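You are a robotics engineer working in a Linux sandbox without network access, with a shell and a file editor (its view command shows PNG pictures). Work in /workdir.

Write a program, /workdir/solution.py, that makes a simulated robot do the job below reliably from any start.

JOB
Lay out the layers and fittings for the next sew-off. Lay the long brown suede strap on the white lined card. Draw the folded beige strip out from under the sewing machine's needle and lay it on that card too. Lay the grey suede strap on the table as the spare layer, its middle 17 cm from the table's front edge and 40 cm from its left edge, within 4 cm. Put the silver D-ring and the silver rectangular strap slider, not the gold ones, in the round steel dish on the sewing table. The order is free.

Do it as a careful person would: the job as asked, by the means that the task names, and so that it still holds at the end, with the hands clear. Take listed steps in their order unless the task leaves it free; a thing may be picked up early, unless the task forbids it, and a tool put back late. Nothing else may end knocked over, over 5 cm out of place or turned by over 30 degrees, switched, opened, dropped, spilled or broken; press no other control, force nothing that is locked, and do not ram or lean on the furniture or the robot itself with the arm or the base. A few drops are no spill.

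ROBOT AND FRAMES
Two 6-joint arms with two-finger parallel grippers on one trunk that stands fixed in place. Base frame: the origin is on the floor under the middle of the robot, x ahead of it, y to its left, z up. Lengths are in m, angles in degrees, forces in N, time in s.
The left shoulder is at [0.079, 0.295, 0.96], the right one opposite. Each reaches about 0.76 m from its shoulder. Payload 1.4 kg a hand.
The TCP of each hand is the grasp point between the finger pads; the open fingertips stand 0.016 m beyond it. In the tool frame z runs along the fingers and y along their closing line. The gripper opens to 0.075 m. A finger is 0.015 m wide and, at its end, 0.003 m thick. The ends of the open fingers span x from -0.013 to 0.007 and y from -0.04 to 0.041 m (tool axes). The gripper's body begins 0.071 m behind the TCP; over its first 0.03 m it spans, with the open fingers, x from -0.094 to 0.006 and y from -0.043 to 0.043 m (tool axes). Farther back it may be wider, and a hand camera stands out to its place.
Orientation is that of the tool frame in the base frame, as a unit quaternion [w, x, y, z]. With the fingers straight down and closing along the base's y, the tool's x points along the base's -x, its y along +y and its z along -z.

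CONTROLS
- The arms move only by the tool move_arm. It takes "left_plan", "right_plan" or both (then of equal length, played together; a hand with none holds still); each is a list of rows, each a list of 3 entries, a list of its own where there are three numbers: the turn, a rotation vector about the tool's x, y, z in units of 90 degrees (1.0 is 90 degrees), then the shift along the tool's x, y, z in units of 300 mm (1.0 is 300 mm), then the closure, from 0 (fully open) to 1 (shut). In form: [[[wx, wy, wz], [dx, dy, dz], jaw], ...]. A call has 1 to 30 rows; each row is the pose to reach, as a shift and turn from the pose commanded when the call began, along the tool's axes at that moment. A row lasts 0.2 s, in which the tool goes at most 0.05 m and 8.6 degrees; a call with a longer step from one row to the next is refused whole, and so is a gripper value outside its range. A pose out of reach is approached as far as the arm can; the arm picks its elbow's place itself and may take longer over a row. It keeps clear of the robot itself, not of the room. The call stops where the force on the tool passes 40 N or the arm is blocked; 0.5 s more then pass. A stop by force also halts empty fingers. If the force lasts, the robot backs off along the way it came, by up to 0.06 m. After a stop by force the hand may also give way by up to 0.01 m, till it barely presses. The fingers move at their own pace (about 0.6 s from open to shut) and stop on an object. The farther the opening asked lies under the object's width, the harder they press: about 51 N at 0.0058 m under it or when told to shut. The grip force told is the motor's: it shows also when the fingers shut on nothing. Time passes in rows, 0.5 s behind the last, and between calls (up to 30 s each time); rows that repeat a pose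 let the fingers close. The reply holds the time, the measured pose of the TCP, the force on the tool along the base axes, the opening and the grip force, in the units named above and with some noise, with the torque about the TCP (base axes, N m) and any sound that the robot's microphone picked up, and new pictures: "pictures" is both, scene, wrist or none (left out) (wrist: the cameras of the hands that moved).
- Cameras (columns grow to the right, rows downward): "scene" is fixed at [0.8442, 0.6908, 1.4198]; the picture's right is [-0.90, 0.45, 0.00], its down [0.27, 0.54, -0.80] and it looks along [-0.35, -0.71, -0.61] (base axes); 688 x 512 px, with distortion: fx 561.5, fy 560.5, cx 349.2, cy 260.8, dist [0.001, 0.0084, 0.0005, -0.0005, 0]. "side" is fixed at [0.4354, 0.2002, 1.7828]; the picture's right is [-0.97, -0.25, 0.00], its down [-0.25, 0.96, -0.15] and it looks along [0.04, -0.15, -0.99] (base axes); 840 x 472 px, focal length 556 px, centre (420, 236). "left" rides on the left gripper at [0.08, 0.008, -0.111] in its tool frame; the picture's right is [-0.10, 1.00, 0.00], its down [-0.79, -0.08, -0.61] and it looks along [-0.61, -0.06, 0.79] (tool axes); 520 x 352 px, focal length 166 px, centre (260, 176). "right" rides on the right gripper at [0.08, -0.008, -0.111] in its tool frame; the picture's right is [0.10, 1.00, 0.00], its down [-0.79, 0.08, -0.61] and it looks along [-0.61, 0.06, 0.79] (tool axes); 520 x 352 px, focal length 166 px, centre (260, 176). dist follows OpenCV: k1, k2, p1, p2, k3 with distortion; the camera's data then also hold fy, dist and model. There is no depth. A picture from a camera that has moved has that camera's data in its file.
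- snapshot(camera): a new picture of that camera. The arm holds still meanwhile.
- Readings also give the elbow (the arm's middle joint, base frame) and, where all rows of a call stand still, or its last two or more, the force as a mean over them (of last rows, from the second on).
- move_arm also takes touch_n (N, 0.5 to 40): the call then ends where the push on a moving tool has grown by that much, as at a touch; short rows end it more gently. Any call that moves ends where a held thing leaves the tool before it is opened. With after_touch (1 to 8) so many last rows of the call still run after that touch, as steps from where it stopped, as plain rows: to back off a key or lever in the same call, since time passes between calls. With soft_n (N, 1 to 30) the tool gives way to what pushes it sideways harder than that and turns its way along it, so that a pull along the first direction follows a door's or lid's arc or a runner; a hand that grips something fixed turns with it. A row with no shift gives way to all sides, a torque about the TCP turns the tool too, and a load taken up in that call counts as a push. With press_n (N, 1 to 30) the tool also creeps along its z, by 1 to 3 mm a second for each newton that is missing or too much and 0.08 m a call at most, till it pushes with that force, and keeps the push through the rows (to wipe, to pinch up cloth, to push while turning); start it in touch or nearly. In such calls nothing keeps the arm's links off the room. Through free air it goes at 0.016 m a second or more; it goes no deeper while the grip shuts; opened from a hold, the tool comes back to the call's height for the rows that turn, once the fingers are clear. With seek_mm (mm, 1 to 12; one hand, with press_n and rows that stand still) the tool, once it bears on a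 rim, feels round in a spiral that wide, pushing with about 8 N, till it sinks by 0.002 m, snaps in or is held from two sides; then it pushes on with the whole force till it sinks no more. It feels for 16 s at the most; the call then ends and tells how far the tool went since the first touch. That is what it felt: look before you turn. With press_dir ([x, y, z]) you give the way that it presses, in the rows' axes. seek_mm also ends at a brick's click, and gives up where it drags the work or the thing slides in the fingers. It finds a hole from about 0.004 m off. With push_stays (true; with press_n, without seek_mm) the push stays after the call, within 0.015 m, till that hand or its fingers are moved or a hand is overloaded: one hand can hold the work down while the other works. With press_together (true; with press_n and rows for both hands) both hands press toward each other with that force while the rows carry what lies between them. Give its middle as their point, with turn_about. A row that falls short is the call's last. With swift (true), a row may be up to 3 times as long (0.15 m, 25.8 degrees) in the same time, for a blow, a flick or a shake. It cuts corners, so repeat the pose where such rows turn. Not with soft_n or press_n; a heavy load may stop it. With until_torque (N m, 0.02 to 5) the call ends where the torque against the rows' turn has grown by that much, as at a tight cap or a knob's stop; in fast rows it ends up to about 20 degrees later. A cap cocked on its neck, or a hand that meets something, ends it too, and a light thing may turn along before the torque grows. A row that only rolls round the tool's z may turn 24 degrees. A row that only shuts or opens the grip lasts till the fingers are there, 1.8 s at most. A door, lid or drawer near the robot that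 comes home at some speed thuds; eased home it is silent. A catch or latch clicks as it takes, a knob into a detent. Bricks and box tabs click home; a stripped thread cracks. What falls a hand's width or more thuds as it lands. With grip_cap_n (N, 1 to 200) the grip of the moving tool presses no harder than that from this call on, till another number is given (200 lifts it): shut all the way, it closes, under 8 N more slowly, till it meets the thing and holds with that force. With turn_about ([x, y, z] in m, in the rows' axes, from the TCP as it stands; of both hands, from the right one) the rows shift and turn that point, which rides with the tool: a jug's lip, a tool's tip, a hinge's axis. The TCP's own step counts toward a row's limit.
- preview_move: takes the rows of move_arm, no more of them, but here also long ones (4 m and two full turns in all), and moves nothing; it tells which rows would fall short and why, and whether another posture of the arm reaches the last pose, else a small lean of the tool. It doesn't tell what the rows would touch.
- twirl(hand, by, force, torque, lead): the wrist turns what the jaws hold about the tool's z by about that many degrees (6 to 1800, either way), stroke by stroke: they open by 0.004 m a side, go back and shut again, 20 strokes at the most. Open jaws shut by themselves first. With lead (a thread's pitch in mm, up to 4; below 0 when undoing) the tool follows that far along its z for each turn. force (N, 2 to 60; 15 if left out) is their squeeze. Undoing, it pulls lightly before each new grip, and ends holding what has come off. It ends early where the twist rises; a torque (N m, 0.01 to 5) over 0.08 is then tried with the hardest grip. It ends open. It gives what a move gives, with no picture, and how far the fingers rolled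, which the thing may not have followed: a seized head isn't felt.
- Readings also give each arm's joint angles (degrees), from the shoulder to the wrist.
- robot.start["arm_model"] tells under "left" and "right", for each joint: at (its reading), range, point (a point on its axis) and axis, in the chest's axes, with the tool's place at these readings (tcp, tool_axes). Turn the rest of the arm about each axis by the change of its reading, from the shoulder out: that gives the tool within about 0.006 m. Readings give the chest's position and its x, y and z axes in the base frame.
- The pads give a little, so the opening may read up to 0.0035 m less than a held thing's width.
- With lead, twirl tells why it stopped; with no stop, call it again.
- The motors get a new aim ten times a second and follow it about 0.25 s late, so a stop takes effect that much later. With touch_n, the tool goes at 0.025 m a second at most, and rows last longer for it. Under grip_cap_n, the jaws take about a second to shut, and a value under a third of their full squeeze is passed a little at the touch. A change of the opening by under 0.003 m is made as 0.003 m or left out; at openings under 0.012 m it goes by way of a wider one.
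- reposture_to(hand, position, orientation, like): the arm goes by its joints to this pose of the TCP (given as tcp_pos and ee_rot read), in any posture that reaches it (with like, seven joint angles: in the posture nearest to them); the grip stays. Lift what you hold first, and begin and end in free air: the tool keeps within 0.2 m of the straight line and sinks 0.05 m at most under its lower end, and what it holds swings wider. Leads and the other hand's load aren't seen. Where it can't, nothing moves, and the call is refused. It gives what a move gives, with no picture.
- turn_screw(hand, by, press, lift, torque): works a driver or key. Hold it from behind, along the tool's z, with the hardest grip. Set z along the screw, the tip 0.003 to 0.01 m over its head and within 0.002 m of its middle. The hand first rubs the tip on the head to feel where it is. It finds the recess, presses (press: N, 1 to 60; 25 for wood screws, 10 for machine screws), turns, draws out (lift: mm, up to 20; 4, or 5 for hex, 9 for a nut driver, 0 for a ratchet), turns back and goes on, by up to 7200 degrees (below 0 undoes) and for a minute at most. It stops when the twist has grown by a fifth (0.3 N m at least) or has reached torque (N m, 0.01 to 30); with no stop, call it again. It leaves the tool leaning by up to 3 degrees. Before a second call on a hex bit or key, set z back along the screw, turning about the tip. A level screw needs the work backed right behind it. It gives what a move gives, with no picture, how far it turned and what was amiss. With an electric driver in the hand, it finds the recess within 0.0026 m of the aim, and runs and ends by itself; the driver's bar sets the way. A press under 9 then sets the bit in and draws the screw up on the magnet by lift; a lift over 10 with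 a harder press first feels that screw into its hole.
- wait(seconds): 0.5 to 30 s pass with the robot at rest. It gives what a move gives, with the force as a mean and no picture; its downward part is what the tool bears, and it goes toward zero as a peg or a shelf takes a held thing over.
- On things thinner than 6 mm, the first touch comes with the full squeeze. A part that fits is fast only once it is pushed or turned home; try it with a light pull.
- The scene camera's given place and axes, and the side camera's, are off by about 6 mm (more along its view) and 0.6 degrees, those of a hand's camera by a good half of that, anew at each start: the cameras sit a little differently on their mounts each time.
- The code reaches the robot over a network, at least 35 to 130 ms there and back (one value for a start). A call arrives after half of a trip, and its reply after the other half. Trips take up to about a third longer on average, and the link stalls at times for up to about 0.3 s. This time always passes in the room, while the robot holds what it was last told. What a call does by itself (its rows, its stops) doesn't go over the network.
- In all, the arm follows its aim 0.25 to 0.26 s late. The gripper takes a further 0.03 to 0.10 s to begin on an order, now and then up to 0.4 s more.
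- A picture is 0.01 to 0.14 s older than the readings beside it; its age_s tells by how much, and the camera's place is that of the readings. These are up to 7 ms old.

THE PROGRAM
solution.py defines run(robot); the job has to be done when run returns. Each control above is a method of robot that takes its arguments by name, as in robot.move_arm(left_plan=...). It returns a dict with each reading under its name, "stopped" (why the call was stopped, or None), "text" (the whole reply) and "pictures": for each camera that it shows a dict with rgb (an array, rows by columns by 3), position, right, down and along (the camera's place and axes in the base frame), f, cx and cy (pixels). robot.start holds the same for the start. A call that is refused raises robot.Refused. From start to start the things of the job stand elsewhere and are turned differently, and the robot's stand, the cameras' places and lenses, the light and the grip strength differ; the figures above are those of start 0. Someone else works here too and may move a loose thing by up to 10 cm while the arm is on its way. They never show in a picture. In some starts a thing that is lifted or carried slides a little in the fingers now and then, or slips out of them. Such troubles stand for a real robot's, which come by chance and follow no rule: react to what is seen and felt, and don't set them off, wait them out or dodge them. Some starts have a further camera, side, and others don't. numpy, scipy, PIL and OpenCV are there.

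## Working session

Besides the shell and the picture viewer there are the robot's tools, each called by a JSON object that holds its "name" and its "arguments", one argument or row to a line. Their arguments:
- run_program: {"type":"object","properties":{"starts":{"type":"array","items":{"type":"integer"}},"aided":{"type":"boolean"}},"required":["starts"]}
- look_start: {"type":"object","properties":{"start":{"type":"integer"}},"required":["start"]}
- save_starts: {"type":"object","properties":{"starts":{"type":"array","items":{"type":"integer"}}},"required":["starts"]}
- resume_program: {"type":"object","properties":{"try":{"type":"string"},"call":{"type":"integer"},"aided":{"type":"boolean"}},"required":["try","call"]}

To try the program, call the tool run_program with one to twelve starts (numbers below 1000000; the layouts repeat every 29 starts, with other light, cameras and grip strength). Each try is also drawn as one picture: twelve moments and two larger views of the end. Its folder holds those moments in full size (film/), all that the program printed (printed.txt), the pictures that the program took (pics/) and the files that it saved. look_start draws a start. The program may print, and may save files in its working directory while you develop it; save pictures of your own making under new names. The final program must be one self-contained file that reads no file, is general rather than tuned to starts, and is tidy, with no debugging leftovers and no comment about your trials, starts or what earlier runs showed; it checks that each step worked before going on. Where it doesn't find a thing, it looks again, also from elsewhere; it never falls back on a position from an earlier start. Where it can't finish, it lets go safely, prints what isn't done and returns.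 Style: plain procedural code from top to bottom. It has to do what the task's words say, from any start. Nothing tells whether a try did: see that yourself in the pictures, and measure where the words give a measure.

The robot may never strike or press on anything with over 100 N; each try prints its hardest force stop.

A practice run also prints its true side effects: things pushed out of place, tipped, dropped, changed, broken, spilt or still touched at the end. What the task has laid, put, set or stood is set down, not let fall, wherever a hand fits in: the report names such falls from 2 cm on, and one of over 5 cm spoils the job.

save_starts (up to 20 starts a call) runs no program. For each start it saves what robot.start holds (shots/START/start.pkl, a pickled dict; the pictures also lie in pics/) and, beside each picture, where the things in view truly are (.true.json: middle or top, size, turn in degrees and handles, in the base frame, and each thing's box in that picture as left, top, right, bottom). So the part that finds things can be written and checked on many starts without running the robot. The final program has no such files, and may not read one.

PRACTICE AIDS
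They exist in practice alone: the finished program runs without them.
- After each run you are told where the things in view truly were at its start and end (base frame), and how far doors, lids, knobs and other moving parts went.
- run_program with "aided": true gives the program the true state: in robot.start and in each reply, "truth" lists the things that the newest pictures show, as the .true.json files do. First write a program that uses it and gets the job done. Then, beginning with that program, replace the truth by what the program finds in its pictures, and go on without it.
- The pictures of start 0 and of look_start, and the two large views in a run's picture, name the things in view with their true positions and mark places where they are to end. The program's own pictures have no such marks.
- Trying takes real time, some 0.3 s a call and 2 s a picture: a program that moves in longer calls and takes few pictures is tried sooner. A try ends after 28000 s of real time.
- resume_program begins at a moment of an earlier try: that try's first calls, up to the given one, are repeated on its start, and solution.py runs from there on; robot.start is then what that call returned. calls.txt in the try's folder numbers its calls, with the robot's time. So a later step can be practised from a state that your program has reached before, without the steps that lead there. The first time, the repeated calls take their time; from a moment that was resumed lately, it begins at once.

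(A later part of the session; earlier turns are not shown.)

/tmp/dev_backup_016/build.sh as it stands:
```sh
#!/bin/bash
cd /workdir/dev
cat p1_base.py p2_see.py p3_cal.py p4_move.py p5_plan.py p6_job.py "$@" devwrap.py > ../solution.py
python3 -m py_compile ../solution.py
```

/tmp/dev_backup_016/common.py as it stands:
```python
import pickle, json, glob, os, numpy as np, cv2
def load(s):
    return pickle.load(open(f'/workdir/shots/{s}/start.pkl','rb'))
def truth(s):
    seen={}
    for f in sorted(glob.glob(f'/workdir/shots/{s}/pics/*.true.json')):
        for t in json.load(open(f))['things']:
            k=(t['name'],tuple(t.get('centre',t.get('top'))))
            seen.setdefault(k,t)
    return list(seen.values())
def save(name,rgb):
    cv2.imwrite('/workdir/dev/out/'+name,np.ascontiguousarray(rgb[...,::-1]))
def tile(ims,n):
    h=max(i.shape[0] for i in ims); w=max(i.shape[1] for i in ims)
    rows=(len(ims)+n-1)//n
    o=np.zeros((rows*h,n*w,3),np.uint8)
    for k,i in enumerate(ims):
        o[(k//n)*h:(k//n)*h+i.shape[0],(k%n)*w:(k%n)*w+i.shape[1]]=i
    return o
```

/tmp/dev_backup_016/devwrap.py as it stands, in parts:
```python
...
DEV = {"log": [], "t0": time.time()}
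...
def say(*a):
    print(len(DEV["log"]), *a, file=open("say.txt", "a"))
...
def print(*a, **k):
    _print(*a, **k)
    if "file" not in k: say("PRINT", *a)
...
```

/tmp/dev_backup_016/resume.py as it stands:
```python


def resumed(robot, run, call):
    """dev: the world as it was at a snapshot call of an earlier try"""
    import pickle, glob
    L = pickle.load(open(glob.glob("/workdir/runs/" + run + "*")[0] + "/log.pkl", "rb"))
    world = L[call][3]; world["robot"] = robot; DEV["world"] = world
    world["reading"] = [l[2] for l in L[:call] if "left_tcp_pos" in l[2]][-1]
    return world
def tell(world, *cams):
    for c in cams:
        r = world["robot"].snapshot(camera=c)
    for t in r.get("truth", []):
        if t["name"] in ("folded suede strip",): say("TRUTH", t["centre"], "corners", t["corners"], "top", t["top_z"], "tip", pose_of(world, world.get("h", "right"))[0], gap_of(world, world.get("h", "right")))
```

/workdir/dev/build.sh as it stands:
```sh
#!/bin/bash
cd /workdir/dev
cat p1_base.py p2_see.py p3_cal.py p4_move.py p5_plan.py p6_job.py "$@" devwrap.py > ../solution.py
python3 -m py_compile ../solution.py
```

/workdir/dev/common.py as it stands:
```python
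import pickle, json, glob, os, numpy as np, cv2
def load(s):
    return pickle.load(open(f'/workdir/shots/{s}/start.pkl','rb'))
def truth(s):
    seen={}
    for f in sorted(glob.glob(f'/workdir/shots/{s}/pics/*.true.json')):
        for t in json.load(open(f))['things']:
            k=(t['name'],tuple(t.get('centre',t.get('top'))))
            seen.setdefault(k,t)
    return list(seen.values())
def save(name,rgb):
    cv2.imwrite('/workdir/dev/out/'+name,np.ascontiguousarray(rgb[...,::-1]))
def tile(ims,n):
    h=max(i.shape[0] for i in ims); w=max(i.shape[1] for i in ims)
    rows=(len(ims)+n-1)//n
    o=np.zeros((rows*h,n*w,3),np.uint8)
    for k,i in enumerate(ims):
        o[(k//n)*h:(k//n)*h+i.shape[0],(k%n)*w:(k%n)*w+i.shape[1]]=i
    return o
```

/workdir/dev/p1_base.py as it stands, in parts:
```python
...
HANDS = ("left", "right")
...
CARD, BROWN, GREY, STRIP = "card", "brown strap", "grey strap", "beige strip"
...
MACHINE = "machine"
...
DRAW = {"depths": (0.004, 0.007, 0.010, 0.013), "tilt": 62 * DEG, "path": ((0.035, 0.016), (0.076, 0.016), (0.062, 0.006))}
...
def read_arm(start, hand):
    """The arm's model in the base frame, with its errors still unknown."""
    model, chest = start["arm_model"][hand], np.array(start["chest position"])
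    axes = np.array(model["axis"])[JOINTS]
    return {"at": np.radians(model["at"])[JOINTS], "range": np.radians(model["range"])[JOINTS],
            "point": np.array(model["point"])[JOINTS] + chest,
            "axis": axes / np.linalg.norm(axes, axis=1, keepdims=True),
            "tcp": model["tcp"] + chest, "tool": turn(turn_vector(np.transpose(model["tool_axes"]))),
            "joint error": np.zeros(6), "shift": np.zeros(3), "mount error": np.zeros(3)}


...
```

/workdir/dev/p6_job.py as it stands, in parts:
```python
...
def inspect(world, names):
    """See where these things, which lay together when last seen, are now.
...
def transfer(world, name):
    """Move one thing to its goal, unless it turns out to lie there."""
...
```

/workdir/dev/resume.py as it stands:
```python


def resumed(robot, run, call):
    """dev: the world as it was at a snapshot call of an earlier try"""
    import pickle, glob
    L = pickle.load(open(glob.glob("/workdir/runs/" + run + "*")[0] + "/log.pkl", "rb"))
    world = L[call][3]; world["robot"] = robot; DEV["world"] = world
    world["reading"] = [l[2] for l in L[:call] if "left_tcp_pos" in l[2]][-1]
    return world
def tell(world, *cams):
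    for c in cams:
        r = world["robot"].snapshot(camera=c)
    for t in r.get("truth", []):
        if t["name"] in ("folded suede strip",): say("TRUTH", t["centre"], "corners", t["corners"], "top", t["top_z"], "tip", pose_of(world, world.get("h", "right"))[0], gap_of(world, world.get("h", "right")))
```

```bash
cd /workdir/dev && cat p6_job.py
```

```text
# ---------------------------------------------------------------- keeping track of the things

def find(world, picture, name, near=None):
    """The thing's place and score in this picture, or None if it doesn't show clearly."""
    if name in FITTINGS:
        found = find_fittings(world, picture, near).get(name)
    else:
        found = find_dish(world, picture, near) if name == DISH else find_sheet(world, picture, name, near)
    say("  find", picture["name"], name, found and (found["place"].round(3), round(found["score"], 2))) if near is not None else 0
    return found if found and found["score"] > LEAST_SCORE[name] else None


def update(world, picture, name, near=None):
    """Note where a thing shows near a spot or its last place; tells whether it showed."""
    near = world.get(name) if near is None else near
    found = picture and near is not None and find(world, picture, name, near)
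    if found:
        world[name] = found["place"]
    return bool(found)


def by_dish(world, name, spot):
    return name in FITTINGS and DISH in world and footprint_distance(world, DISH, spot) < 0.05


def shows_in_dish(world, picture, name):
    """Whether this picture shows the fitting in the dish; notes its place if so."""
    found = update(world, picture, DISH) and find_in_dish(world, picture, name)
    say("  in dish", name, found and (found["place"].round(3), round(found["score"], 2)))
    if found and found["score"] > LEAST_SCORE_IN_DISH:
        world[name] = found["place"]
        return True
    return False


def look_at(world, spot, distance, heading, tilt=0.0, hands=HANDS):
    """A picture of a spot by the hand that gets there best, or None if none does."""
    plans = {hand: plan_look(world, hand, spot, distance, world[TABLE][2] + heading * DEG, tilt * DEG) for hand in hands}
    hand = min(plans, key=lambda key: plans[key][0] + 0.7 * world["parked"][key])
    cost, tip, tool = plans[hand]
    if not np.isfinite(cost) or not attempt(travel, world, hand, tip, tool):
        return None
    set_gap(world, hand, FULL_GAP)
    return take_picture(world, hand)


def fixed_views(world):
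    """Pictures of the fixed cameras, each taken when it is asked for, with the arms out of the way."""
    park_both(world)
    for camera in world["camera errors"]:
        yield take_picture(world, camera)


def views_of(world, spot, small=False, tilt=0):
    """Pictures of a spot, each taken when it is asked for: by the fixed cameras if they will do, then from three sides."""
    if not small:
        yield from fixed_views(world)
    for heading in (0, 50, -50):
        picture = look_at(world, spot, 0.22 if small else 0.28, heading, tilt)
        if picture:
            yield picture


def sight(world, picture, name, near):
    """Whether a picture shows the thing near this spot, on the table or in the dish; notes its place if so."""
    return by_dish(world, name, near) and shows_in_dish(world, picture, name) or update(world, picture, name, near)


def search(world, name):
    """Look for a thing all along the table's front; forget it if it isn't there."""
    spots = to_base(world[TABLE], [(0.17, -along) for along in np.arange(0.1, 1.4, 0.17)])
    last = world.pop(name, world[TABLE])
    for count, spot in enumerate(sorted(spots, key=lambda spot: np.linalg.norm(spot - last[:2]))):
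        picture = look_at(world, at_height(spot, TABLE_Z), 0.22 if name in FITTINGS else 0.28, (0, 50, -50)[count % 3])
        if sight(world, picture, name, spot):
            return
    raise RuntimeError("the %s can't be found" % name)


def note_strip_end(world, pictures):
    """Note where these pictures show the strip's end on the machine; its first place also tells where the machine stands."""
    found = find_strip_end(world, pictures)
    say("strip end", found["place"], found["score"], to_local(world[TABLE], found["place"]))
    if found["score"] > LEAST_SCORE[MACHINE]:
        world["strip end"] = found["place"]
        world.setdefault(MACHINE, found["place"])


def look_for_strip_end(world):
    """Look at the machine from several sides, or for it along the table, till the strip's end shows."""
    spots = [world[MACHINE][:2]] if MACHINE in world else to_base(world[TABLE], [(0.35, -0.75), (0.35, -0.5), (0.35, -1.0)])
    for spot in spots:
        if "strip end" not in world:
            note_strip_end(world, list(views_of(world, at_height(spot, BED_Z), tilt=20)))


def survey(world):
    """Find the table, look over its front half with both hands, calibrate, and find the things."""
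    shots = world["reading"]["pictures"]
    for names in (["scene"], shots, shots):
        pictures = [develop(world, name, shots[name]) for name in names]
        world[TABLE] = find_table(world, pictures)
    note_best(world, DISH, [find(world, picture, DISH) for picture in pictures if picture["name"] not in HANDS], 0.05)
    for hand, inward in zip(HANDS, (-1, 1)):
        foot = to_local(world[TABLE], world["arms"][hand]["point"][0])
        for back, across, distance, heading, tilt in SURVEY:
            spot = at_height(to_base(world[TABLE], (back, foot[1] + inward * across)), TABLE_Z)
            pictures.append(look_at(world, spot, distance, heading * inward, tilt, [hand]))
    pictures = [picture for picture in (*pictures, *fixed_views(world)) if picture]
    calibrate(world, pictures)
    for name in (DISH, RING, SLIDER):
        note_best(world, name, [find(world, picture, name) for picture in pictures], 0.015)
    world["offcuts"] = find_offcuts(world, pictures)
    note_strip_end(world, pictures)
    say({name: world[name].round(3) for name in SIZE if name in world})


def is_in_place(world, name):
    """Whether a thing, where it was last seen, lies as the job asks."""
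    if name not in world or DESTINATION[name] not in world:
        return False
    local = to_local(world[DESTINATION[name]], world[name])
    if name == GREY:
        return np.linalg.norm(local - SPARE_SPOT) < 0.03
    return np.linalg.norm(local / (DISH_RADIUS - 0.015 if name in FITTINGS else (0.042, 0.034))) < 1


def inspect(world, names):
    """See where these things, which lay together when last seen, are now.

    Unless they show in their places, more views are taken, and the place in the midst of all is believed.
    """
    places = {name: [] for name in names if name in world}
    if not places:
        return
    for picture in views_of(world, at_height(world[list(places)[0]], TABLE_Z), names[0] in FITTINGS):
        for name, seen in places.items():
            if sight(world, picture, name, world[name]):
                seen.insert(0, world[name])
                world[name] = min(seen, key=lambda place: np.linalg.norm((seen - place)[:, :2], axis=1).sum())
        if all(name == CARD or seen and is_in_place(world, name) for name, seen in places.items()):
            return
    for name, seen in places.items():
        if not seen and name != CARD:
            attempt(search, world, name)


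# ---------------------------------------------------------------- moving the things

def grip(world, name, pinch, squeeze=FULL_SQUEEZE):
    """Come down round the thing, shut the fingers and check that they hold it."""
    hand = pinch["hand"]
    slide(world, hand, pinch["tip"] + 0.014 * UP, pinch["tool"], 0.012)
    height = np.clip(pose_of(world, hand)[0][2] - pinch["tip"][2], 0.007, 0.014)
    settle(world, hand, pinch["tip"] + height * UP, pinch["tool"], 0.004)
    if touch_down(world, hand, pinch["tip"], pinch["tool"], 0.009) > 0.01:
        raise RuntimeError("the fingers met something beside the %s" % name)
    set_gap(world, hand, 0, squeeze)
    say("gap", gap_of(world, hand), world["reading"][hand + "_finger_force"], (pose_of(world, hand)[0] - pinch["tip"]).round(4))
    if not holds(world, hand):
        raise RuntimeError("the fingers missed the %s" % name)
    ahead = np.append(pinch["tool"][[1, 0], 1] * [1, -1], 0) @ pinch["tool"]
    radius = 0.006 if name in FITTINGS else 0.015
    spread = np.linspace(-1, 1, 7) * (SIZE[name][0] / 2 - radius) - pinch["offset"]
    world["load"] = [np.append(TIP + along * ahead + radius * UP @ pinch["tool"], radius) for along in spread]
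    world["pinch"] = pinch


def holds(world, hand):
    return world["jaw"][hand] == 1 and gap_of(world, hand) > 0.001


def pick_up(world, name):
    """Bring a hand over the thing and look, till it lies where the pinch is planned; pinch and lift it."""
    for _ in range(5):
        pinch, planned = plan_pinch(world, name), world[name]
        hand = pinch["hand"]
        travel(world, hand, pinch["tip"] + 0.055 * UP, pinch["tool"], within=0.008)
        set_gap(world, hand, FULL_GAP)
        picture = take_picture(world, hand)
        for other in FITTINGS:
            if other != name and other in world and footprint_distance(world, other, planned) < 0.08 and not is_in_place(world, other):
                update(world, picture, other)
        if not update(world, picture, name):
            inspect(world, [name])
        if name not in world or is_in_place(world, name):
            return
        if np.linalg.norm(world[name][:2] - planned[:2]) < 0.015:
            pinch = plan_pinch(world, name, [hand])
            travel(world, hand, pinch["tip"] + 0.04 * UP, pinch["tool"], 0.04)
            set_gap(world, hand, pinch["gap"])
            grip(world, name, pinch)
            return slide(world, hand, pinch["tip"] + 0.028 * UP, pinch["tool"])
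    raise RuntimeError("the %s doesn't stay put" % name)


def draw_out(world):
    """Slide the strip by its fold out from under the needle, and let go of it there, on the machine's bed."""
    pinch, end = plan_pinch(world, STRIP, step=DRAW), world["strip end"]
    hand, tip, tool = pinch["hand"], pinch["tip"], pinch["tool"]
    travel(world, hand, tip + path_of(world, DRAW)[1], tool, 0.08, 0.006)
    set_gap(world, hand, pinch["gap"])
    del world["strip end"]
    grip(world, STRIP, pinch, FOLD_SQUEEZE)
    tip = pose_of(world, hand)[0]
    drawn = to_local(world[MACHINE], end)[0] * np.append(axes_of(world[MACHINE])[0], 0)
    for shift in path_of(world, DRAW):
        slide(world, hand, tip - drawn + shift, tool, 0.008)
        DEV.get("tell", lambda w: 0)(world)
    settle(world, hand, tip - drawn + shift, tool, 0.003)
    if not holds(world, hand):
        raise RuntimeError("the %s slipped out of the fingers" % STRIP)
    say("drawn", gap_of(world, hand), (pose_of(world, hand)[0] - tip).round(4))
    world["strip end"], world["load"] = end + np.append((pose_of(world, hand)[0] - tip)[:2], 0), []
    set_gap(world, hand, pinch["gap"])
    DEV.get("tell", lambda w: 0)(world)
    ease_up(world, hand, tool, 0.01)


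def lift_off(world):
    """Pinch the drawn strip on its flat part and lift it off the machine's bed."""
    pinch = plan_pinch(world, STRIP, [hand for hand in HANDS if not world["parked"][hand]] or HANDS, LIFT)
    hand, tip, tool = pinch["hand"], pinch["tip"], pinch["tool"]
    travel(world, hand, tip + path_of(world, LIFT)[0], tool, 0.08)
    set_gap(world, hand, pinch["gap"])
    del world["strip end"]
    DEV.get("tell", lambda w: 0)(world)
    grip(world, STRIP, pinch)
    for shift in path_of(world, LIFT):
        DEV.get("tell", lambda w: 0)(world)
        slide(world, hand, tip + shift, tool, 0.01)


def check_destination(world, name, cameras):
    """Look whether the dish or the card is still where it was, with these cameras till one shows it."""
    if name != GREY:
        any(update(world, take_picture(world, camera), DESTINATION[name]) for camera in cameras)


def hover(world, name, lay):
    """Carry the held thing, low, to just above where it is to be laid."""
    travel(world, world["pinch"]["hand"], lay["tip"] + (0.045 if name in FITTINGS else 0.03) * UP, lay["tool"], 0.03, 0.008)


def carry(world, name):
    """Carry the held thing to its goal, or to a free spot if this hand can't get there; gives the way to lay it."""
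    pinch, fixed = world["pinch"], list(world["camera errors"])[::-1]
    check_destination(world, name, fixed)
    if name == BROWN:  # it comes in from the side, past the strip's curled end
        lay = plan_lay(world, pinch["hand"], goal_of(world, name, 0.03), pinch)
        if np.isfinite(lay["cost"]):
            hover(world, name, lay)
    for _ in range(4):
        goal = goal_of(world, name)
        lay = plan_lay(world, pinch["hand"], goal, pinch)
        say("lay cost %.1f tilt %d heading %d" % (lay["cost"], lay["tilt"] / DEG, lay["heading"] / DEG))
        if not np.isfinite(lay["cost"]):
            break
        hover(world, name, lay)
        check_destination(world, name, [pinch["hand"]] + fixed)
        if np.linalg.norm(goal_of(world, name)["place"][:2] - goal["place"][:2]) < 0.006:
            return lay
    return carry_aside(world, name)


def carry_aside(world, name):
    lay = plan_stopover(world, world["pinch"]["hand"], name, world["pinch"])
    hover(world, name, lay)
    return lay


def set_down(world, name, lay):
    """Lower the held thing till it rests, and let go with the fingertips just clear, so that they drag nothing along."""
    hand = world["pinch"]["hand"]
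    touch_down(world, hand, lay["tip"], lay["tool"], 0.005)
    ease_up(world, hand, lay["tool"], 0.003 if name in FITTINGS else 0.007 + 0.03 * abs(lay["tool"][2, 1]))
    if not holds(world, hand):
        raise RuntimeError("the %s slipped out of the fingers" % name)
    say("release", gap_of(world, hand), (pose_of(world, hand)[0] - lay["tip"]).round(4))
    set_gap(world, hand, gap_of(world, hand) + 0.014 if name in FITTINGS else SIZE[name][1] + 0.01)
    note_dropped(world, name)
    back_off(world, hand, 0.07)


def note_dropped(world, name):
    """The held thing has left the hand; note where to look for it, unless that is on the machine."""
    tip, tool = pose_of(world, world["pinch"]["hand"])
    heading = np.arctan2(-tool[0, 1], tool[1, 1])
    middle = to_base(np.append(tip[:2], heading), (-world["pinch"]["offset"], 0))
    if name != STRIP or name in world or to_local(world[MACHINE], middle)[0] < -0.04:
        world[name] = np.append(middle, heading)
    world["load"] = []


def transfer(world, name):
    """Move one thing to its goal, unless it turns out to lie there."""
    if DESTINATION[name] not in world:
        search(world, DESTINATION[name])
    if name == STRIP and name not in world:
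        look_for_strip_end(world)
    if name == STRIP and "strip end" in world:
        if to_local(world[MACHINE], world["strip end"])[0] > -0.05:
            draw_out(world)
        lift_off(world)
    else:
        if name not in world:
            search(world, name)
        if not is_in_place(world, name):
            pick_up(world, name)
    if world["load"]:
        set_down(world, name, carry(world, name))


def put_aside(world, name):
    set_down(world, name, carry_aside(world, name))


def recover(world, name):
    """After a mishap, put down what is still held, or note where it fell, and draw the hand clear."""
    hand = world["pinch"]["hand"] if world["load"] else None
    wait(world, 1.5)
    if hand and holds(world, hand):
        attempt(put_aside, world, name)
    if world["load"] and holds(world, hand):
        tip, tool = pose_of(world, hand)
        attempt(set_down, world, name, {"tip": at_height(tip, TABLE_Z), "tool": tool})
    if world["load"]:
        note_dropped(world, name)
    for hand in HANDS:
        if not world["parked"][hand]:
            attempt(back_off, world, hand, 0.06)


def attempt(action, world, *arguments):
    """Do a step; tells whether it went without a mishap."""
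    try:
        action(world, *arguments)
    except (RuntimeError, world["robot"].Refused) as mishap:
        print("Mishap: %s." % mishap)
        return False
    return True


def lay_out(world):
    """Move each thing till it is seen in its place; then look all over once more, and mend what isn't right."""
    tries = dict.fromkeys(DESTINATION, 0)
    for _ in range(3):
        for name in DESTINATION:
            while not is_in_place(world, name) and tries[name] < 6:
                tries[name] += 1
                say("=====", name)
                if not attempt(transfer, world, name):
                    recover(world, name)
                inspect(world, [name, CARD] if DESTINATION[name] == CARD else [name])
        say("===== final")
        for names in ([STRIP, BROWN, CARD], [GREY], FITTINGS):
            inspect(world, names)
        if all(is_in_place(world, name) for name in DESTINATION):
            return


def run(robot):
    start = robot.start
    world = {"robot": robot, "reading": start, "arms": {hand: read_arm(start, hand) for hand in HANDS},
             "camera errors": {name: np.zeros(6) for name in start["pictures"] if name not in HANDS},
             "jaw": dict.fromkeys(HANDS, 0.0), "parked": dict.fromkeys(HANDS, False), "load": []}
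    world["command"] = {hand: read_pose(world, hand) for hand in HANDS}
    DEV["world"] = world
    if attempt(survey, world):
        attempt(lay_out, world)
    park_both(world)
    missing = [name for name in DESTINATION if not is_in_place(world, name)]
    print("Not done: %s." % ", ".join(missing) if missing else "All is laid out.")
```

```bash
cd /workdir/dev && ls ../runs | tail -22 && grep -n "=====" ../runs/016_start142/say.txt | head; python3 - <<'E'
import pickle,glob
L=pickle.load(open('/workdir/runs/016_start142/log.pkl','rb'))
print([(i,l[1].get('camera')) for i,l in enumerate(L) if l[0]=='snapshot' and 80<i<140])
E
cat ../runs/016_start142/say.txt | head -60
```

```text
011_start65
011_start71
011_start75
012_start75
013_start75
014_start104
014_start89
014_start91
014_start92
014_start93
014_start94
015_start104
016_start120
016_start123
016_start124
016_start126
016_start128
016_start132
016_start133
016_start135
016_start142
016_start144
3:36 ===== D-ring
16:72 ===== strap slider
29:107 ===== beige strip
49:163 ===== beige strip
80:227 ===== beige strip
95:263 ===== brown strap
118:315 ===== brown strap
133:356 ===== grey strap
143:387 ===== final
164:404 ===== beige strip
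[(85, 'side'), (88, 'right'), (106, 'right'), (108, 'scene'), (123, 'side'), (126, 'left')]
36 miss 0.43
36 strip end [ 0.6856 -0.047   0.0043] 0.6992622739146984 [ 0.36  -0.662] {'card': array([0.559, 0.057, 1.908]), 'brown strap': array([0.497, 0.211, 0.074]), 'grey strap': array([ 0.477,  0.401, -0.083]), 'D-ring': array([ 0.389, -0.003,  1.523]), 'strap slider': array([ 0.484, -0.114,  1.785]), 'dish': array([ 0.478, -0.257,  0.057])}
36 ===== D-ring
36 pinch D-ring right cost 0.0 tilt 5 offset 0.000 None
39   find right D-ring (array([ 0.388, -0.002,  1.523]), 0.87)
39 pinch D-ring right cost 0.0 tilt 5 offset 0.000 None
47 touch [0.0002 0.0001 0.0042] 2
48 gap 0.0244 55.4 [-0.0064 -0.001   0.0037]
50   find side dish (array([ 0.478, -0.257,  0.057]), 0.95)
50 lay cost 0.0 tilt 5 heading 90
53   find right dish (array([ 0.478, -0.257,  0.057]), 0.71)
65 touch [ 0.0002 -0.0009  0.0015] 2
66 release 0.0241 [ 0.0006 -0.0001  0.0033]
72   find right dish (array([ 0.478, -0.257,  0.057]), 0.88)
72   in dish D-ring (array([ 0.478, -0.242,  1.863]), 0.69)
72 ===== strap slider
72 pinch strap slider right cost 0.0 tilt 5 offset 0.000 None
75   find right strap slider (array([ 0.476, -0.109,  1.785]), 0.84)
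75 pinch strap slider right cost 0.0 tilt 5 offset 0.000 None
83 touch [-0.001  -0.0005  0.0025] 2
84 gap 0.0296 54.6 [-0.0047 -0.0015  0.0023]
86   find side dish (array([ 0.478, -0.257,  0.057]), 0.64)
86 lay cost 0.0 tilt 5 heading 100
89   find right dish (array([ 0.478, -0.257,  0.057]), 0.58)
100 touch [0.0003 0.0002 0.0015] 1
101 release 0.0296 [0.0001 0.0002 0.0029]
107   find right dish (array([ 0.478, -0.257,  0.057]), 0.9)
107   in dish strap slider (array([ 0.48 , -0.284,  1.785]), 0.75)
107 ===== beige strip
109 strip end scene [ 0.6876 -0.047   0.0043] 0.7766982932069791 [ 0.362 -0.662]
109 pinch beige strip left cost 1.3 tilt 64 offset -0.050 -0.08292518930610432
119 touch [ 0.0055 -0.0023  0.002 ] 2
120 gap 0.0368 7.3 [ 0.0052 -0.0032  0.0024]
124   find side card (array([0.559, 0.057, 1.908]), 0.91)
124 lay cost 1.1 tilt 45 heading 289
127   find left card (array([0.559, 0.057, 1.908]), 0.99)
147 touch [ 0.0029 -0.0012  0.0003] 1
148 release 0.0017 [ 0.0028 -0.0028  0.0057]
152   find scene beige strip (array([0.512, 0.132, 1.732]), 0.59)
152   find scene card (array([0.559, 0.057, 1.908]), 0.77)
153   find side beige strip (array([0.507, 0.212, 0.031]), 0.35)
153   find side card (array([0.559, 0.057, 1.908]), 0.77)
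157   find left beige strip (array([0.535, 0.208, 0.083]), 0.39)
157   find left card (array([0.559, 0.057, 1.908]), 0.79)
160   find left beige strip (array([0.523, 0.206, 0.031]), 0.42)
160   find left card (array([0.559, 0.057, 1.908]), 0.8)
163   find left beige strip (array([0.543, 0.122, 1.968]), 0.02)
163   find left card (array([0.559, 0.057, 1.908]), 0.69)
163 ===== beige strip
163 pinch beige strip left cost 3.2 tilt 25 offset 0.000 None
166   find left beige strip (array([0.646, 0.151, 0.659]), 0.19)
168   find scene beige strip (array([0.514, 0.131, 1.758]), 0.58)
169   find side beige strip (array([0.505, 0.211, 0.004]), 0.35)
172   find left beige strip (array([0.546, 0.101, 1.627]), 0.07)
175   find left beige strip (array([0.51 , 0.209, 0.004]), 0.41)
178   find left beige strip (array([0.536, 0.096, 2.256]), 0.29)
178 pinch beige strip left cost 3.2 tilt 25 offset 0.000 None
186 touch [ 0.0017 -0.0005  0.0046] 2
187 gap 0.0191 4.2 [ 0.0063 -0.0052  0.0049]
189   find side card (array([0.559, 0.057, 1.908]), 0.91)
```

```bash
cd /workdir/dev && cat > x5.py <<'E'


def run(robot):
    import os
    world = resumed(robot, RUN, CALL)
    world["strip end"] = world[MACHINE]
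    def t(w):
        hand = [h for h in HANDS if not w["parked"][h]][0]
        w["h"] = hand
        tell(w, hand, "scene")
    DEV["tell"] = t
    say("end", world["strip end"])
    try:
        transfer(world, STRIP)
    finally:
        t(world)
    inspect(world, [STRIP, CARD])
E
(echo 'RUN, CALL = "016_start142", 108') > x5a.py; ./build.sh resume.py x5a.py x5.py; sed -n 100,112p ../runs/016_start142/calls.txt
```

```text
100 182.4 s move_arm
101 183.7 s move_arm
102 185.9 s move_arm
103 190.7 s move_arm
104 191.9 s move_arm
105 193.5 s wait
106 193.7 s snapshot
107 196.8 s move_arm
108 197.0 s snapshot
109 204.0 s move_arm
110 205.2 s move_arm
111 207.9 s move_arm
112 208.7 s move_arm
```

{"name": "resume_program", "arguments": {
  "try": "016_start142",
  "call": 108,
  "aided": true
}}

```text
start 142: the program ran to its end; ended at 269 s after 60 calls; force stops 0; side effects: none; picture: runs/017_start142/film.png
truly, at the start (base frame, m): suede strap middle [0.5, 0.21, 0.761], its own corners [[0.424, 0.227, 0.763], [0.427, 0.182, 0.761], [0.576, 0.193, 0.761], [0.573, 0.238, 0.763]], 100% lying open; job card middle [0.561, 0.056, 0.76], turned 109.0 degrees; folded suede strip middle [0.752, -0.05, 0.83], its own corners [[0.807, -0.031, 0.859], [0.807, -0.069, 0.859], [0.805, -0.069, 0.861], [0.805, -0.032, 0.861]], 45% lying open; suede strap middle [0.481, 0.399, 0.761], its own corners [[0.408, 0.427, 0.763], [0.404, 0.382, 0.761], [0.553, 0.37, 0.761], [0.557, 0.415, 0.763]], 100% lying open; sewing table front top [0.46, -0.15, 0.76], turned -90.0 degrees; D-ring middle [0.393, -0.005, 0.762], turned 85.0 degrees; fittings dish middle [0.481, -0.255, 0.781], turned -35.0 degrees; strap slider middle [0.48, -0.112, 0.762],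 turned 102.0 degrees; zigzag slider middle [0.701, -0.15, 1.001], slid to 0.0 (shut 0.0, open 0.036); thread tension dial middle [0.71, -0.088, 0.926], turned to -0.0 degrees (shut 0.0, open 240.0); stitch length dial middle [0.702, -0.272, 0.972], turned to 200.0 degrees (shut 0.0, open 250.0); reverse button middle [0.705, -0.272, 0.917], slid to -0.0 (shut 0.0, open 0.007); doubled suede offcut middle [0.673, 0.225, 0.762], its own corners [[0.729, 0.252, 0.761], [0.733, 0.208, 0.761], [0.724, 0.209, 0.762], [0.719, 0.253, 0.762]], 55% lying open; doubled suede offcut middle [0.689, 0.149, 0.762], its own corners [[0.735, 0.198, 0.761], [0.754, 0.161, 0.761], [0.749, 0.155, 0.762], [0.73, 0.193, 0.762]], 55% lying open; drop feed knob middle [0.693, -0.255, 0.832], turned to 0.0 degrees (shut 0.0, open 90.0); power switch middle [0.705, -0.282, 0.882], slid to 0.02 (shut 0.0, open 0.02)
truly, at the end (base frame, m): suede strap middle [0.5, 0.21, 0.761], its own corners [[0.424, 0.227, 0.763], [0.427, 0.182, 0.761], [0.576, 0.193, 0.761], [0.573, 0.238, 0.763]], 100% lying open; job card middle [0.563, 0.054, 0.76], turned 109.0 degrees; folded suede strip middle [0.585, 0.044, 0.774], its own corners [[0.625, 0.002, 0.797], [0.591, -0.013, 0.798], [0.591, -0.012, 0.806], [0.625, 0.003, 0.804]], 42% lying open; suede strap middle [0.481, 0.399, 0.761], its own corners [[0.408, 0.427, 0.763], [0.404, 0.382, 0.761], [0.553, 0.37, 0.761], [0.557, 0.415, 0.763]], 100% lying open; sewing table front top [0.46, -0.15, 0.76], turned -90.0 degrees; D-ring middle [0.48, -0.239, 0.776], turned 96.0 degrees; fittings dish middle [0.481, -0.255, 0.781], turned -35.0 degrees; strap slider middle [0.481, -0.282, 0.776], turned 99.0 degrees
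truly, parts that move: zigzag slider slides from 0 (shut) to 36 (open) mm: 0 at the start, 0 to 0 on the way, 0 at the end; thread tension dial turns from 0 (shut) to 240 (open) degrees: -0 at the start, -0 to -0 on the way, 0 at the end; stitch length dial turns from 0 (shut) to 250 (open) degrees: 200 at the start, 200 to 200 on the way, 200 at the end; reverse button slides from 0 (shut) to 7 (open) mm: -0 at the start, -0 to -0 on the way, -0 at the end; drop feed knob turns from 0 (shut) to 90 (open) degrees: 0 at the start, 0 to 0 on the way, 0 at the end; power switch slides from 0 (shut) to 20 (open) mm: 20 at the start, 20 to 20 on the way, 20 at the end; leather clip jaw turns from 0 (shut) to 28 (open) degrees: -0 at the start, -0 to -0 on the way, -0 at the end; slide plate slides from 0 (shut) to 50 (open) mm: 0 at the start, 0 to 0 on the way, 0 at the end
```

```bash
cd /workdir/dev && cat ../runs/017_start142/say.txt | cut -c1-330; cat zz.py
```

```text
1 end [ 0.6856 -0.047   0.0043]
1 pinch beige strip left cost 0.2 tilt 66 offset -0.045
10 touch [ 0.0027 -0.0022  0.0028] 2
11 gap 0.0368 8.0 [ 0.0042 -0.0029  0.0025]
14 TRUTH [0.721, -0.045, 0.83] corners [[0.78, -0.062, 0.854], [0.779, -0.025, 0.854], [0.655, -0.029, 0.832], [0.656, -0.064, 0.83]] top 0.856 tip [ 0.6696 -0.0473  0.8339] 0.0365
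17 TRUTH [0.681, -0.046, 0.826] corners [[0.749, -0.063, 0.832], [0.748, -0.026, 0.832], [0.613, -0.03, 0.832], [0.614, -0.065, 0.83]] top 0.836 tip [ 0.6273 -0.0489  0.8339] 0.0365
20 TRUTH [0.69, -0.054, 0.83] corners [[0.758, -0.071, 0.833], [0.758, -0.034, 0.832], [0.623, -0.038, 0.841], [0.624, -0.073, 0.84]] top 0.846 tip [ 0.6393 -0.0537  0.8426] 0.0365
21 drawn 0.0365 [-0.0615  0.0002  0.0058]
24 TRUTH [0.696, -0.05, 0.836] corners [[0.762, -0.068, 0.832], [0.761, -0.03, 0.832], [0.633, -0.033, 0.86], [0.633, -0.07, 0.86]] top 0.863 tip [ 0.6406 -0.0506  0.8342] 0.0626
27 pinch beige strip left cost 1.3 tilt 56 offset -0.016
30 TRUTH [0.696, -0.05, 0.837] corners [[0.762, -0.068, 0.832], [0.761, -0.03, 0.832], [0.633, -0.033, 0.861], [0.634, -0.07, 0.861]] top 0.864 tip [ 0.6459 -0.049   0.8521] 0.0626
34 touch [-0.0029  0.0007 -0.0021] 1
35 gap 0.0055 34.6 [ 0.     -0.0007  0.0019]
37 TRUTH [0.696, -0.05, 0.835] corners [[0.764, -0.069, 0.835], [0.764, -0.032, 0.834], [0.628, -0.048, 0.846], [0.629, -0.052, 0.847]] top 0.862 tip [ 0.6661 -0.0473  0.8279] 0.0055
40 TRUTH [0.678, -0.043, 0.834] corners [[0.745, -0.061, 0.833], [0.745, -0.024, 0.835], [0.61, -0.041, 0.846], [0.611, -0.045, 0.847]] top 0.862 tip [ 0.6452 -0.0429  0.8282] 0.0049
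42   find side card (array([0.559, 0.057, 1.908]), 0.91)
42 lay cost 1.0 tilt 40 heading 289
46   find left card (array([0.559, 0.057, 1.908]), 0.8)
53 touch [ 0.003  -0.003   0.0048] 2
55 release 0.0046 [ 0.003  -0.0026  0.0119]
59 TRUTH [0.585, 0.044, 0.774] corners [[0.625, 0.002, 0.797], [0.573, 0.11, 0.779], [0.545, 0.098, 0.781], [0.591, -0.013, 0.798]] top 0.806 tip [0.5628 0.117  0.82  ] 0.0478
61   find scene beige strip (array([0.585, 0.047, 1.994]), 0.8)
61   find scene card (array([0.559, 0.057, 1.908]), 0.71)
61 cpu 7 real 419
# zz.py RUN:idx ... [crop x0,y0,x1,y1]  zoomed crops of hand pictures
import sys; sys.path.insert(0,'/workdir/dev')
from common import *
ims=[]; box=(180,90,340,210); k=3; cache={}; cols=3
for a in sys.argv[1:]:
    if a.startswith('box='): box=tuple(map(int,a[4:].split(','))); continue
    if a.startswith('k='): k=float(a[2:]); continue
    if a.startswith('cols='): cols=int(a[5:]); continue
    run,idx=a.split(':')
    if run not in cache: cache[run]=pickle.load(open(glob.glob('/workdir/runs/'+run+'*')[0]+'/log.pkl','rb'))
    L=cache[run]
    for i in map(int,idx.split(',')):
        while L[i][0]!='snapshot': i+=1
        (c,p),=L[i][2]['pictures'].items()
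        im=np.clip(p['rgb'][box[1]:box[3],box[0]:box[2]]*1.35,0,255).astype(np.uint8)
        im=cv2.resize(im,None,fx=k,fy=k,interpolation=cv2.INTER_CUBIC)
        cv2.putText(im,'%s %d %s'%(run[-2:],i,c),(5,18),0,0.6,(255,255,255),2); ims.append(im)
save('a.png',tile(ims,cols))
```

```bash
cd /workdir/dev && python3 - <<'E'
import sys; sys.path.insert(0,'/workdir/dev')
from common import *
L=pickle.load(open('/workdir/runs/017_start142/log.pkl','rb'))
ims=[]
for i,l in enumerate(L):
    if l[0]=='snapshot':
        (c,p),=l[2]['pictures'].items()
        if c=='scene':
            pos=np.array(p['position']); ax=np.column_stack([p['right'],p['down'],p['along']])
            q=(np.array([0.69,-0.05,0.84])-pos)@ax; u=q[:2]/q[2]*p['f']+[p['cx'],p['cy']]
            u=u.astype(int)
            if i>55:
                q=(np.array([0.58,0.05,0.78])-pos)@ax; u=(q[:2]/q[2]*p['f']+[p['cx'],p['cy']]).astype(int)
            im=p['rgb'][max(0,u[1]-60):u[1]+60,max(0,u[0]-80):u[0]+80]
            im=cv2.resize(np.clip(im*1.3,0,255).astype(np.uint8),(480,360),interpolation=cv2.INTER_CUBIC)
            cv2.putText(im,'%d'%i,(5,18),0,0.6,(255,255,255),2); ims.append(im)
save('a.png',tile(ims,3))
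E
```

```text
(no output)
```

View /workdir/dev/out/a.png

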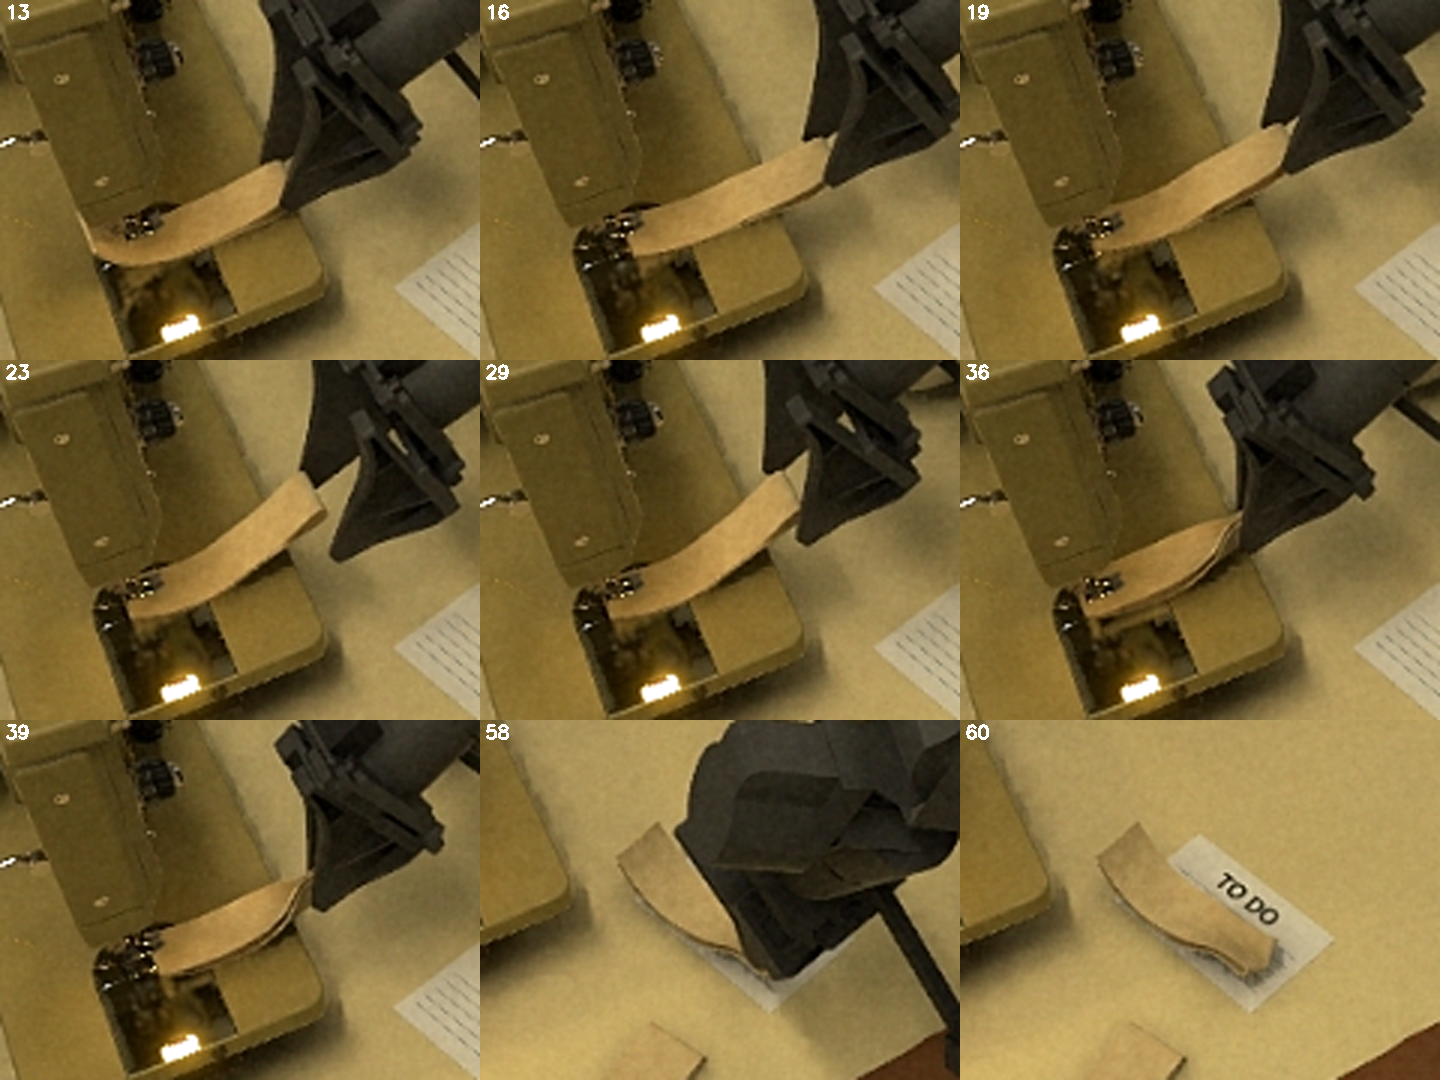

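```bash
cd /workdir/dev
cat > x5a.py <<'E'
RUN, CALL = "016_start142", 108
DRAW["path"] = ((0.035, 0.016), (0.094, 0.016), (0.064, 0.004))
E
./build.sh resume.py x5a.py x5.py
cat > sv.py <<'E'
import sys; sys.path.insert(0,'/workdir/dev')
from common import *
L=pickle.load(open(glob.glob('/workdir/runs/'+sys.argv[1]+'*')[0]+'/log.pkl','rb'))
ims=[]
for i,l in enumerate(L):
    if l[0]=='snapshot':
        (c,p),=l[2]['pictures'].items()
        if c=='scene':
            pos=np.array(p['position']); ax=np.column_stack([p['right'],p['down'],p['along']])
            t=[t for t in l[2].get('truth',[]) if t['name']=='folded suede strip']
            if not t: continue
            q=(np.array(t[0]['centre'])-pos)@ax; u=(q[:2]/q[2]*p['f']+[p['cx'],p['cy']]).astype(int)
            im=p['rgb'][max(0,u[1]-60):u[1]+60,max(0,u[0]-80):u[0]+80]
            im=cv2.resize(np.clip(im*1.3,0,255).astype(np.uint8),(400,300),interpolation=cv2.INTER_CUBIC)
            cv2.putText(im,'%d'%i,(5,18),0,0.6,(255,255,255),2); ims.append(im)
save('a.png',tile(ims,3))
E
```

```text
(no output)
```

{"name": "resume_program", "arguments": {
  "try": "016_start142",
  "call": 108,
  "aided": true
}}

```text
start 142: the program ran to its end; ended at 276 s after 66 calls; force stops 0; side effects: none; picture: runs/018_start142/film.png
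truly, at the start (base frame, m): suede strap middle [0.5, 0.21, 0.761], its own corners [[0.424, 0.227, 0.763], [0.427, 0.182, 0.761], [0.576, 0.193, 0.761], [0.573, 0.238, 0.763]], 100% lying open; job card middle [0.561, 0.056, 0.76], turned 109.0 degrees; folded suede strip middle [0.752, -0.05, 0.83], its own corners [[0.807, -0.031, 0.859], [0.807, -0.069, 0.859], [0.805, -0.069, 0.861], [0.805, -0.032, 0.861]], 45% lying open; suede strap middle [0.481, 0.399, 0.761], its own corners [[0.408, 0.427, 0.763], [0.404, 0.382, 0.761], [0.553, 0.37, 0.761], [0.557, 0.415, 0.763]], 100% lying open; sewing table front top [0.46, -0.15, 0.76], turned -90.0 degrees; D-ring middle [0.393, -0.005, 0.762], turned 85.0 degrees; fittings dish middle [0.481, -0.255, 0.781], turned -35.0 degrees; strap slider middle [0.48, -0.112, 0.762], turned 102.0 degrees; zigzag slider middle [0.701, -0.15, 1.001], slid to 0.0 (shut 0.0, open 0.036); thread tension dial middle [0.71, -0.088, 0.926], turned to -0.0 degrees (shut 0.0, open 240.0); stitch length dial middle [0.702, -0.272, 0.972], turned to 200.0 degrees (shut 0.0, open 250.0); reverse button middle [0.705, -0.272, 0.917], slid to -0.0 (shut 0.0, open 0.007); doubled suede offcut middle [0.673, 0.225, 0.762], its own corners [[0.729, 0.252, 0.761], [0.733, 0.208, 0.761], [0.724, 0.209, 0.762], [0.719, 0.253, 0.762]], 55% lying open; doubled suede offcut middle [0.689, 0.149, 0.762], its own corners [[0.735, 0.198, 0.761], [0.754, 0.161, 0.761], [0.749, 0.155, 0.762], [0.73, 0.193, 0.762]], 55% lying open; drop feed knob middle [0.693, -0.255, 0.832], turned to 0.0 degrees (shut 0.0, open 90.0); power switch middle [0.705, -0.282, 0.882], slid to 0.02 (shut 0.0, open 0.02)
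truly, at the end (base frame, m): suede strap middle [0.5, 0.21, 0.761], its own corners [[0.424, 0.227, 0.763], [0.427, 0.182, 0.761], [0.576, 0.193, 0.761], [0.573, 0.238, 0.763]], 100% lying open; job card middle [0.564, 0.054, 0.76], turned 109.0 degrees; folded suede strip middle [0.586, 0.048, 0.772], its own corners [[0.624, -0.004, 0.787], [0.588, -0.015, 0.787], [0.585, -0.014, 0.796], [0.62, -0.004, 0.796]], 47% lying open; suede strap middle [0.481, 0.399, 0.761], its own corners [[0.408, 0.427, 0.763], [0.404, 0.382, 0.761], [0.553, 0.37, 0.761], [0.557, 0.415, 0.763]], 100% lying open; sewing table front top [0.46, -0.15, 0.76], turned -90.0 degrees; D-ring middle [0.48, -0.239, 0.776], turned 96.0 degrees; fittings dish middle [0.481, -0.255, 0.781], turned -35.0 degrees; strap slider middle [0.481, -0.282, 0.776], turned 99.0 degrees
truly, parts that move: zigzag slider slides from 0 (shut) to 36 (open) mm: 0 at the start, 0 to 0 on the way, 0 at the end; thread tension dial turns from 0 (shut) to 240 (open) degrees: -0 at the start, -0 to -0 on the way, 0 at the end; stitch length dial turns from 0 (shut) to 250 (open) degrees: 200 at the start, 200 to 200 on the way, 200 at the end; reverse button slides from 0 (shut) to 7 (open) mm: -0 at the start, -0 to -0 on the way, -0 at the end; drop feed knob turns from 0 (shut) to 90 (open) degrees: 0 at the start, 0 to 0 on the way, 0 at the end; power switch slides from 0 (shut) to 20 (open) mm: 20 at the start, 20 to 20 on the way, 20 at the end; needle bar slides from -24 (shut) to 10 (open) mm: -0 at the start, -0 to -0 on the way, -0 at the end; slide plate slides from 0 (shut) to 50 (open) mm: 0 at the start, 0 to 0 on the way, 0 at the end
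```

```bash
cd /workdir/dev && cat ../runs/018_start142/say.txt | cut -c1-330; python3 sv.py 018
```

```text
1 end [ 0.6856 -0.047   0.0043]
1 pinch beige strip left cost 0.2 tilt 66 offset -0.045
11 touch [ 0.0026 -0.0005  0.0036] 2
12 gap 0.0368 7.6 [ 0.0031 -0.0006  0.0022]
15 TRUTH [0.721, -0.044, 0.83] corners [[0.779, -0.063, 0.854], [0.779, -0.025, 0.854], [0.654, -0.026, 0.831], [0.654, -0.061, 0.83]] top 0.855 tip [ 0.668  -0.0443  0.8334] 0.0365
18 TRUTH [0.66, -0.044, 0.831] corners [[0.715, -0.063, 0.859], [0.715, -0.025, 0.859], [0.595, -0.026, 0.831], [0.595, -0.061, 0.83]] top 0.861 tip [ 0.6087 -0.0448  0.8343] 0.0365
21 TRUTH [0.687, -0.053, 0.834] corners [[0.743, -0.072, 0.863], [0.743, -0.034, 0.863], [0.621, -0.035, 0.837], [0.621, -0.07, 0.837]] top 0.863 tip [ 0.6364 -0.0506  0.84  ] 0.0365
22 drawn 0.0365 [-0.0642  0.0003  0.0032]
25 TRUTH [0.688, -0.05, 0.83] corners [[0.743, -0.069, 0.859], [0.744, -0.031, 0.859], [0.622, -0.031, 0.826], [0.622, -0.068, 0.826]] top 0.86 tip [ 0.6368 -0.0482  0.8321] 0.0626
27 pinch beige strip left cost 1.3 tilt 56 offset -0.016
30 TRUTH [0.688, -0.05, 0.83] corners [[0.743, -0.069, 0.859], [0.744, -0.031, 0.859], [0.622, -0.031, 0.826], [0.622, -0.068, 0.826]] top 0.86 tip [ 0.6423 -0.0483  0.8476] 0.0626
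37 touch [-0.0001  0.0007 -0.0022] 1
38 gap 0.0055 34.5 [-0.0002 -0.0023 -0.002 ]
40 TRUTH [0.687, -0.05, 0.833] corners [[0.744, -0.068, 0.851], [0.743, -0.03, 0.851], [0.622, -0.046, 0.829], [0.622, -0.056, 0.829]] top 0.852 tip [ 0.6631 -0.0488  0.824 ] 0.0055
43 TRUTH [0.671, -0.043, 0.833] corners [[0.736, -0.059, 0.837], [0.734, -0.022, 0.836], [0.605, -0.039, 0.834], [0.607, -0.051, 0.836]] top 0.852 tip [ 0.6449 -0.0446  0.8308] 0.0052
45   find side card (array([0.559, 0.057, 1.908]), 0.91)
45 lay cost 1.0 tilt 40 heading 289
48   find left card (array([0.559, 0.057, 1.908]), 0.77)
60 touch [ 0.0029 -0.0013  0.0029] 2
61 release 0.0049 [ 0.0049 -0.002   0.0092]
65 TRUTH [0.586, 0.048, 0.772] corners [[0.624, -0.004, 0.787], [0.582, 0.117, 0.772], [0.551, 0.107, 0.771], [0.585, -0.014, 0.796]] top 0.796 tip [0.5588 0.119  0.8147] 0.0481
67   find scene beige strip (array([0.588, 0.045, 1.811]), 0.86)
67   find scene card (array([0.559, 0.057, 1.908]), 0.67)
67 cpu 8 real 326
```

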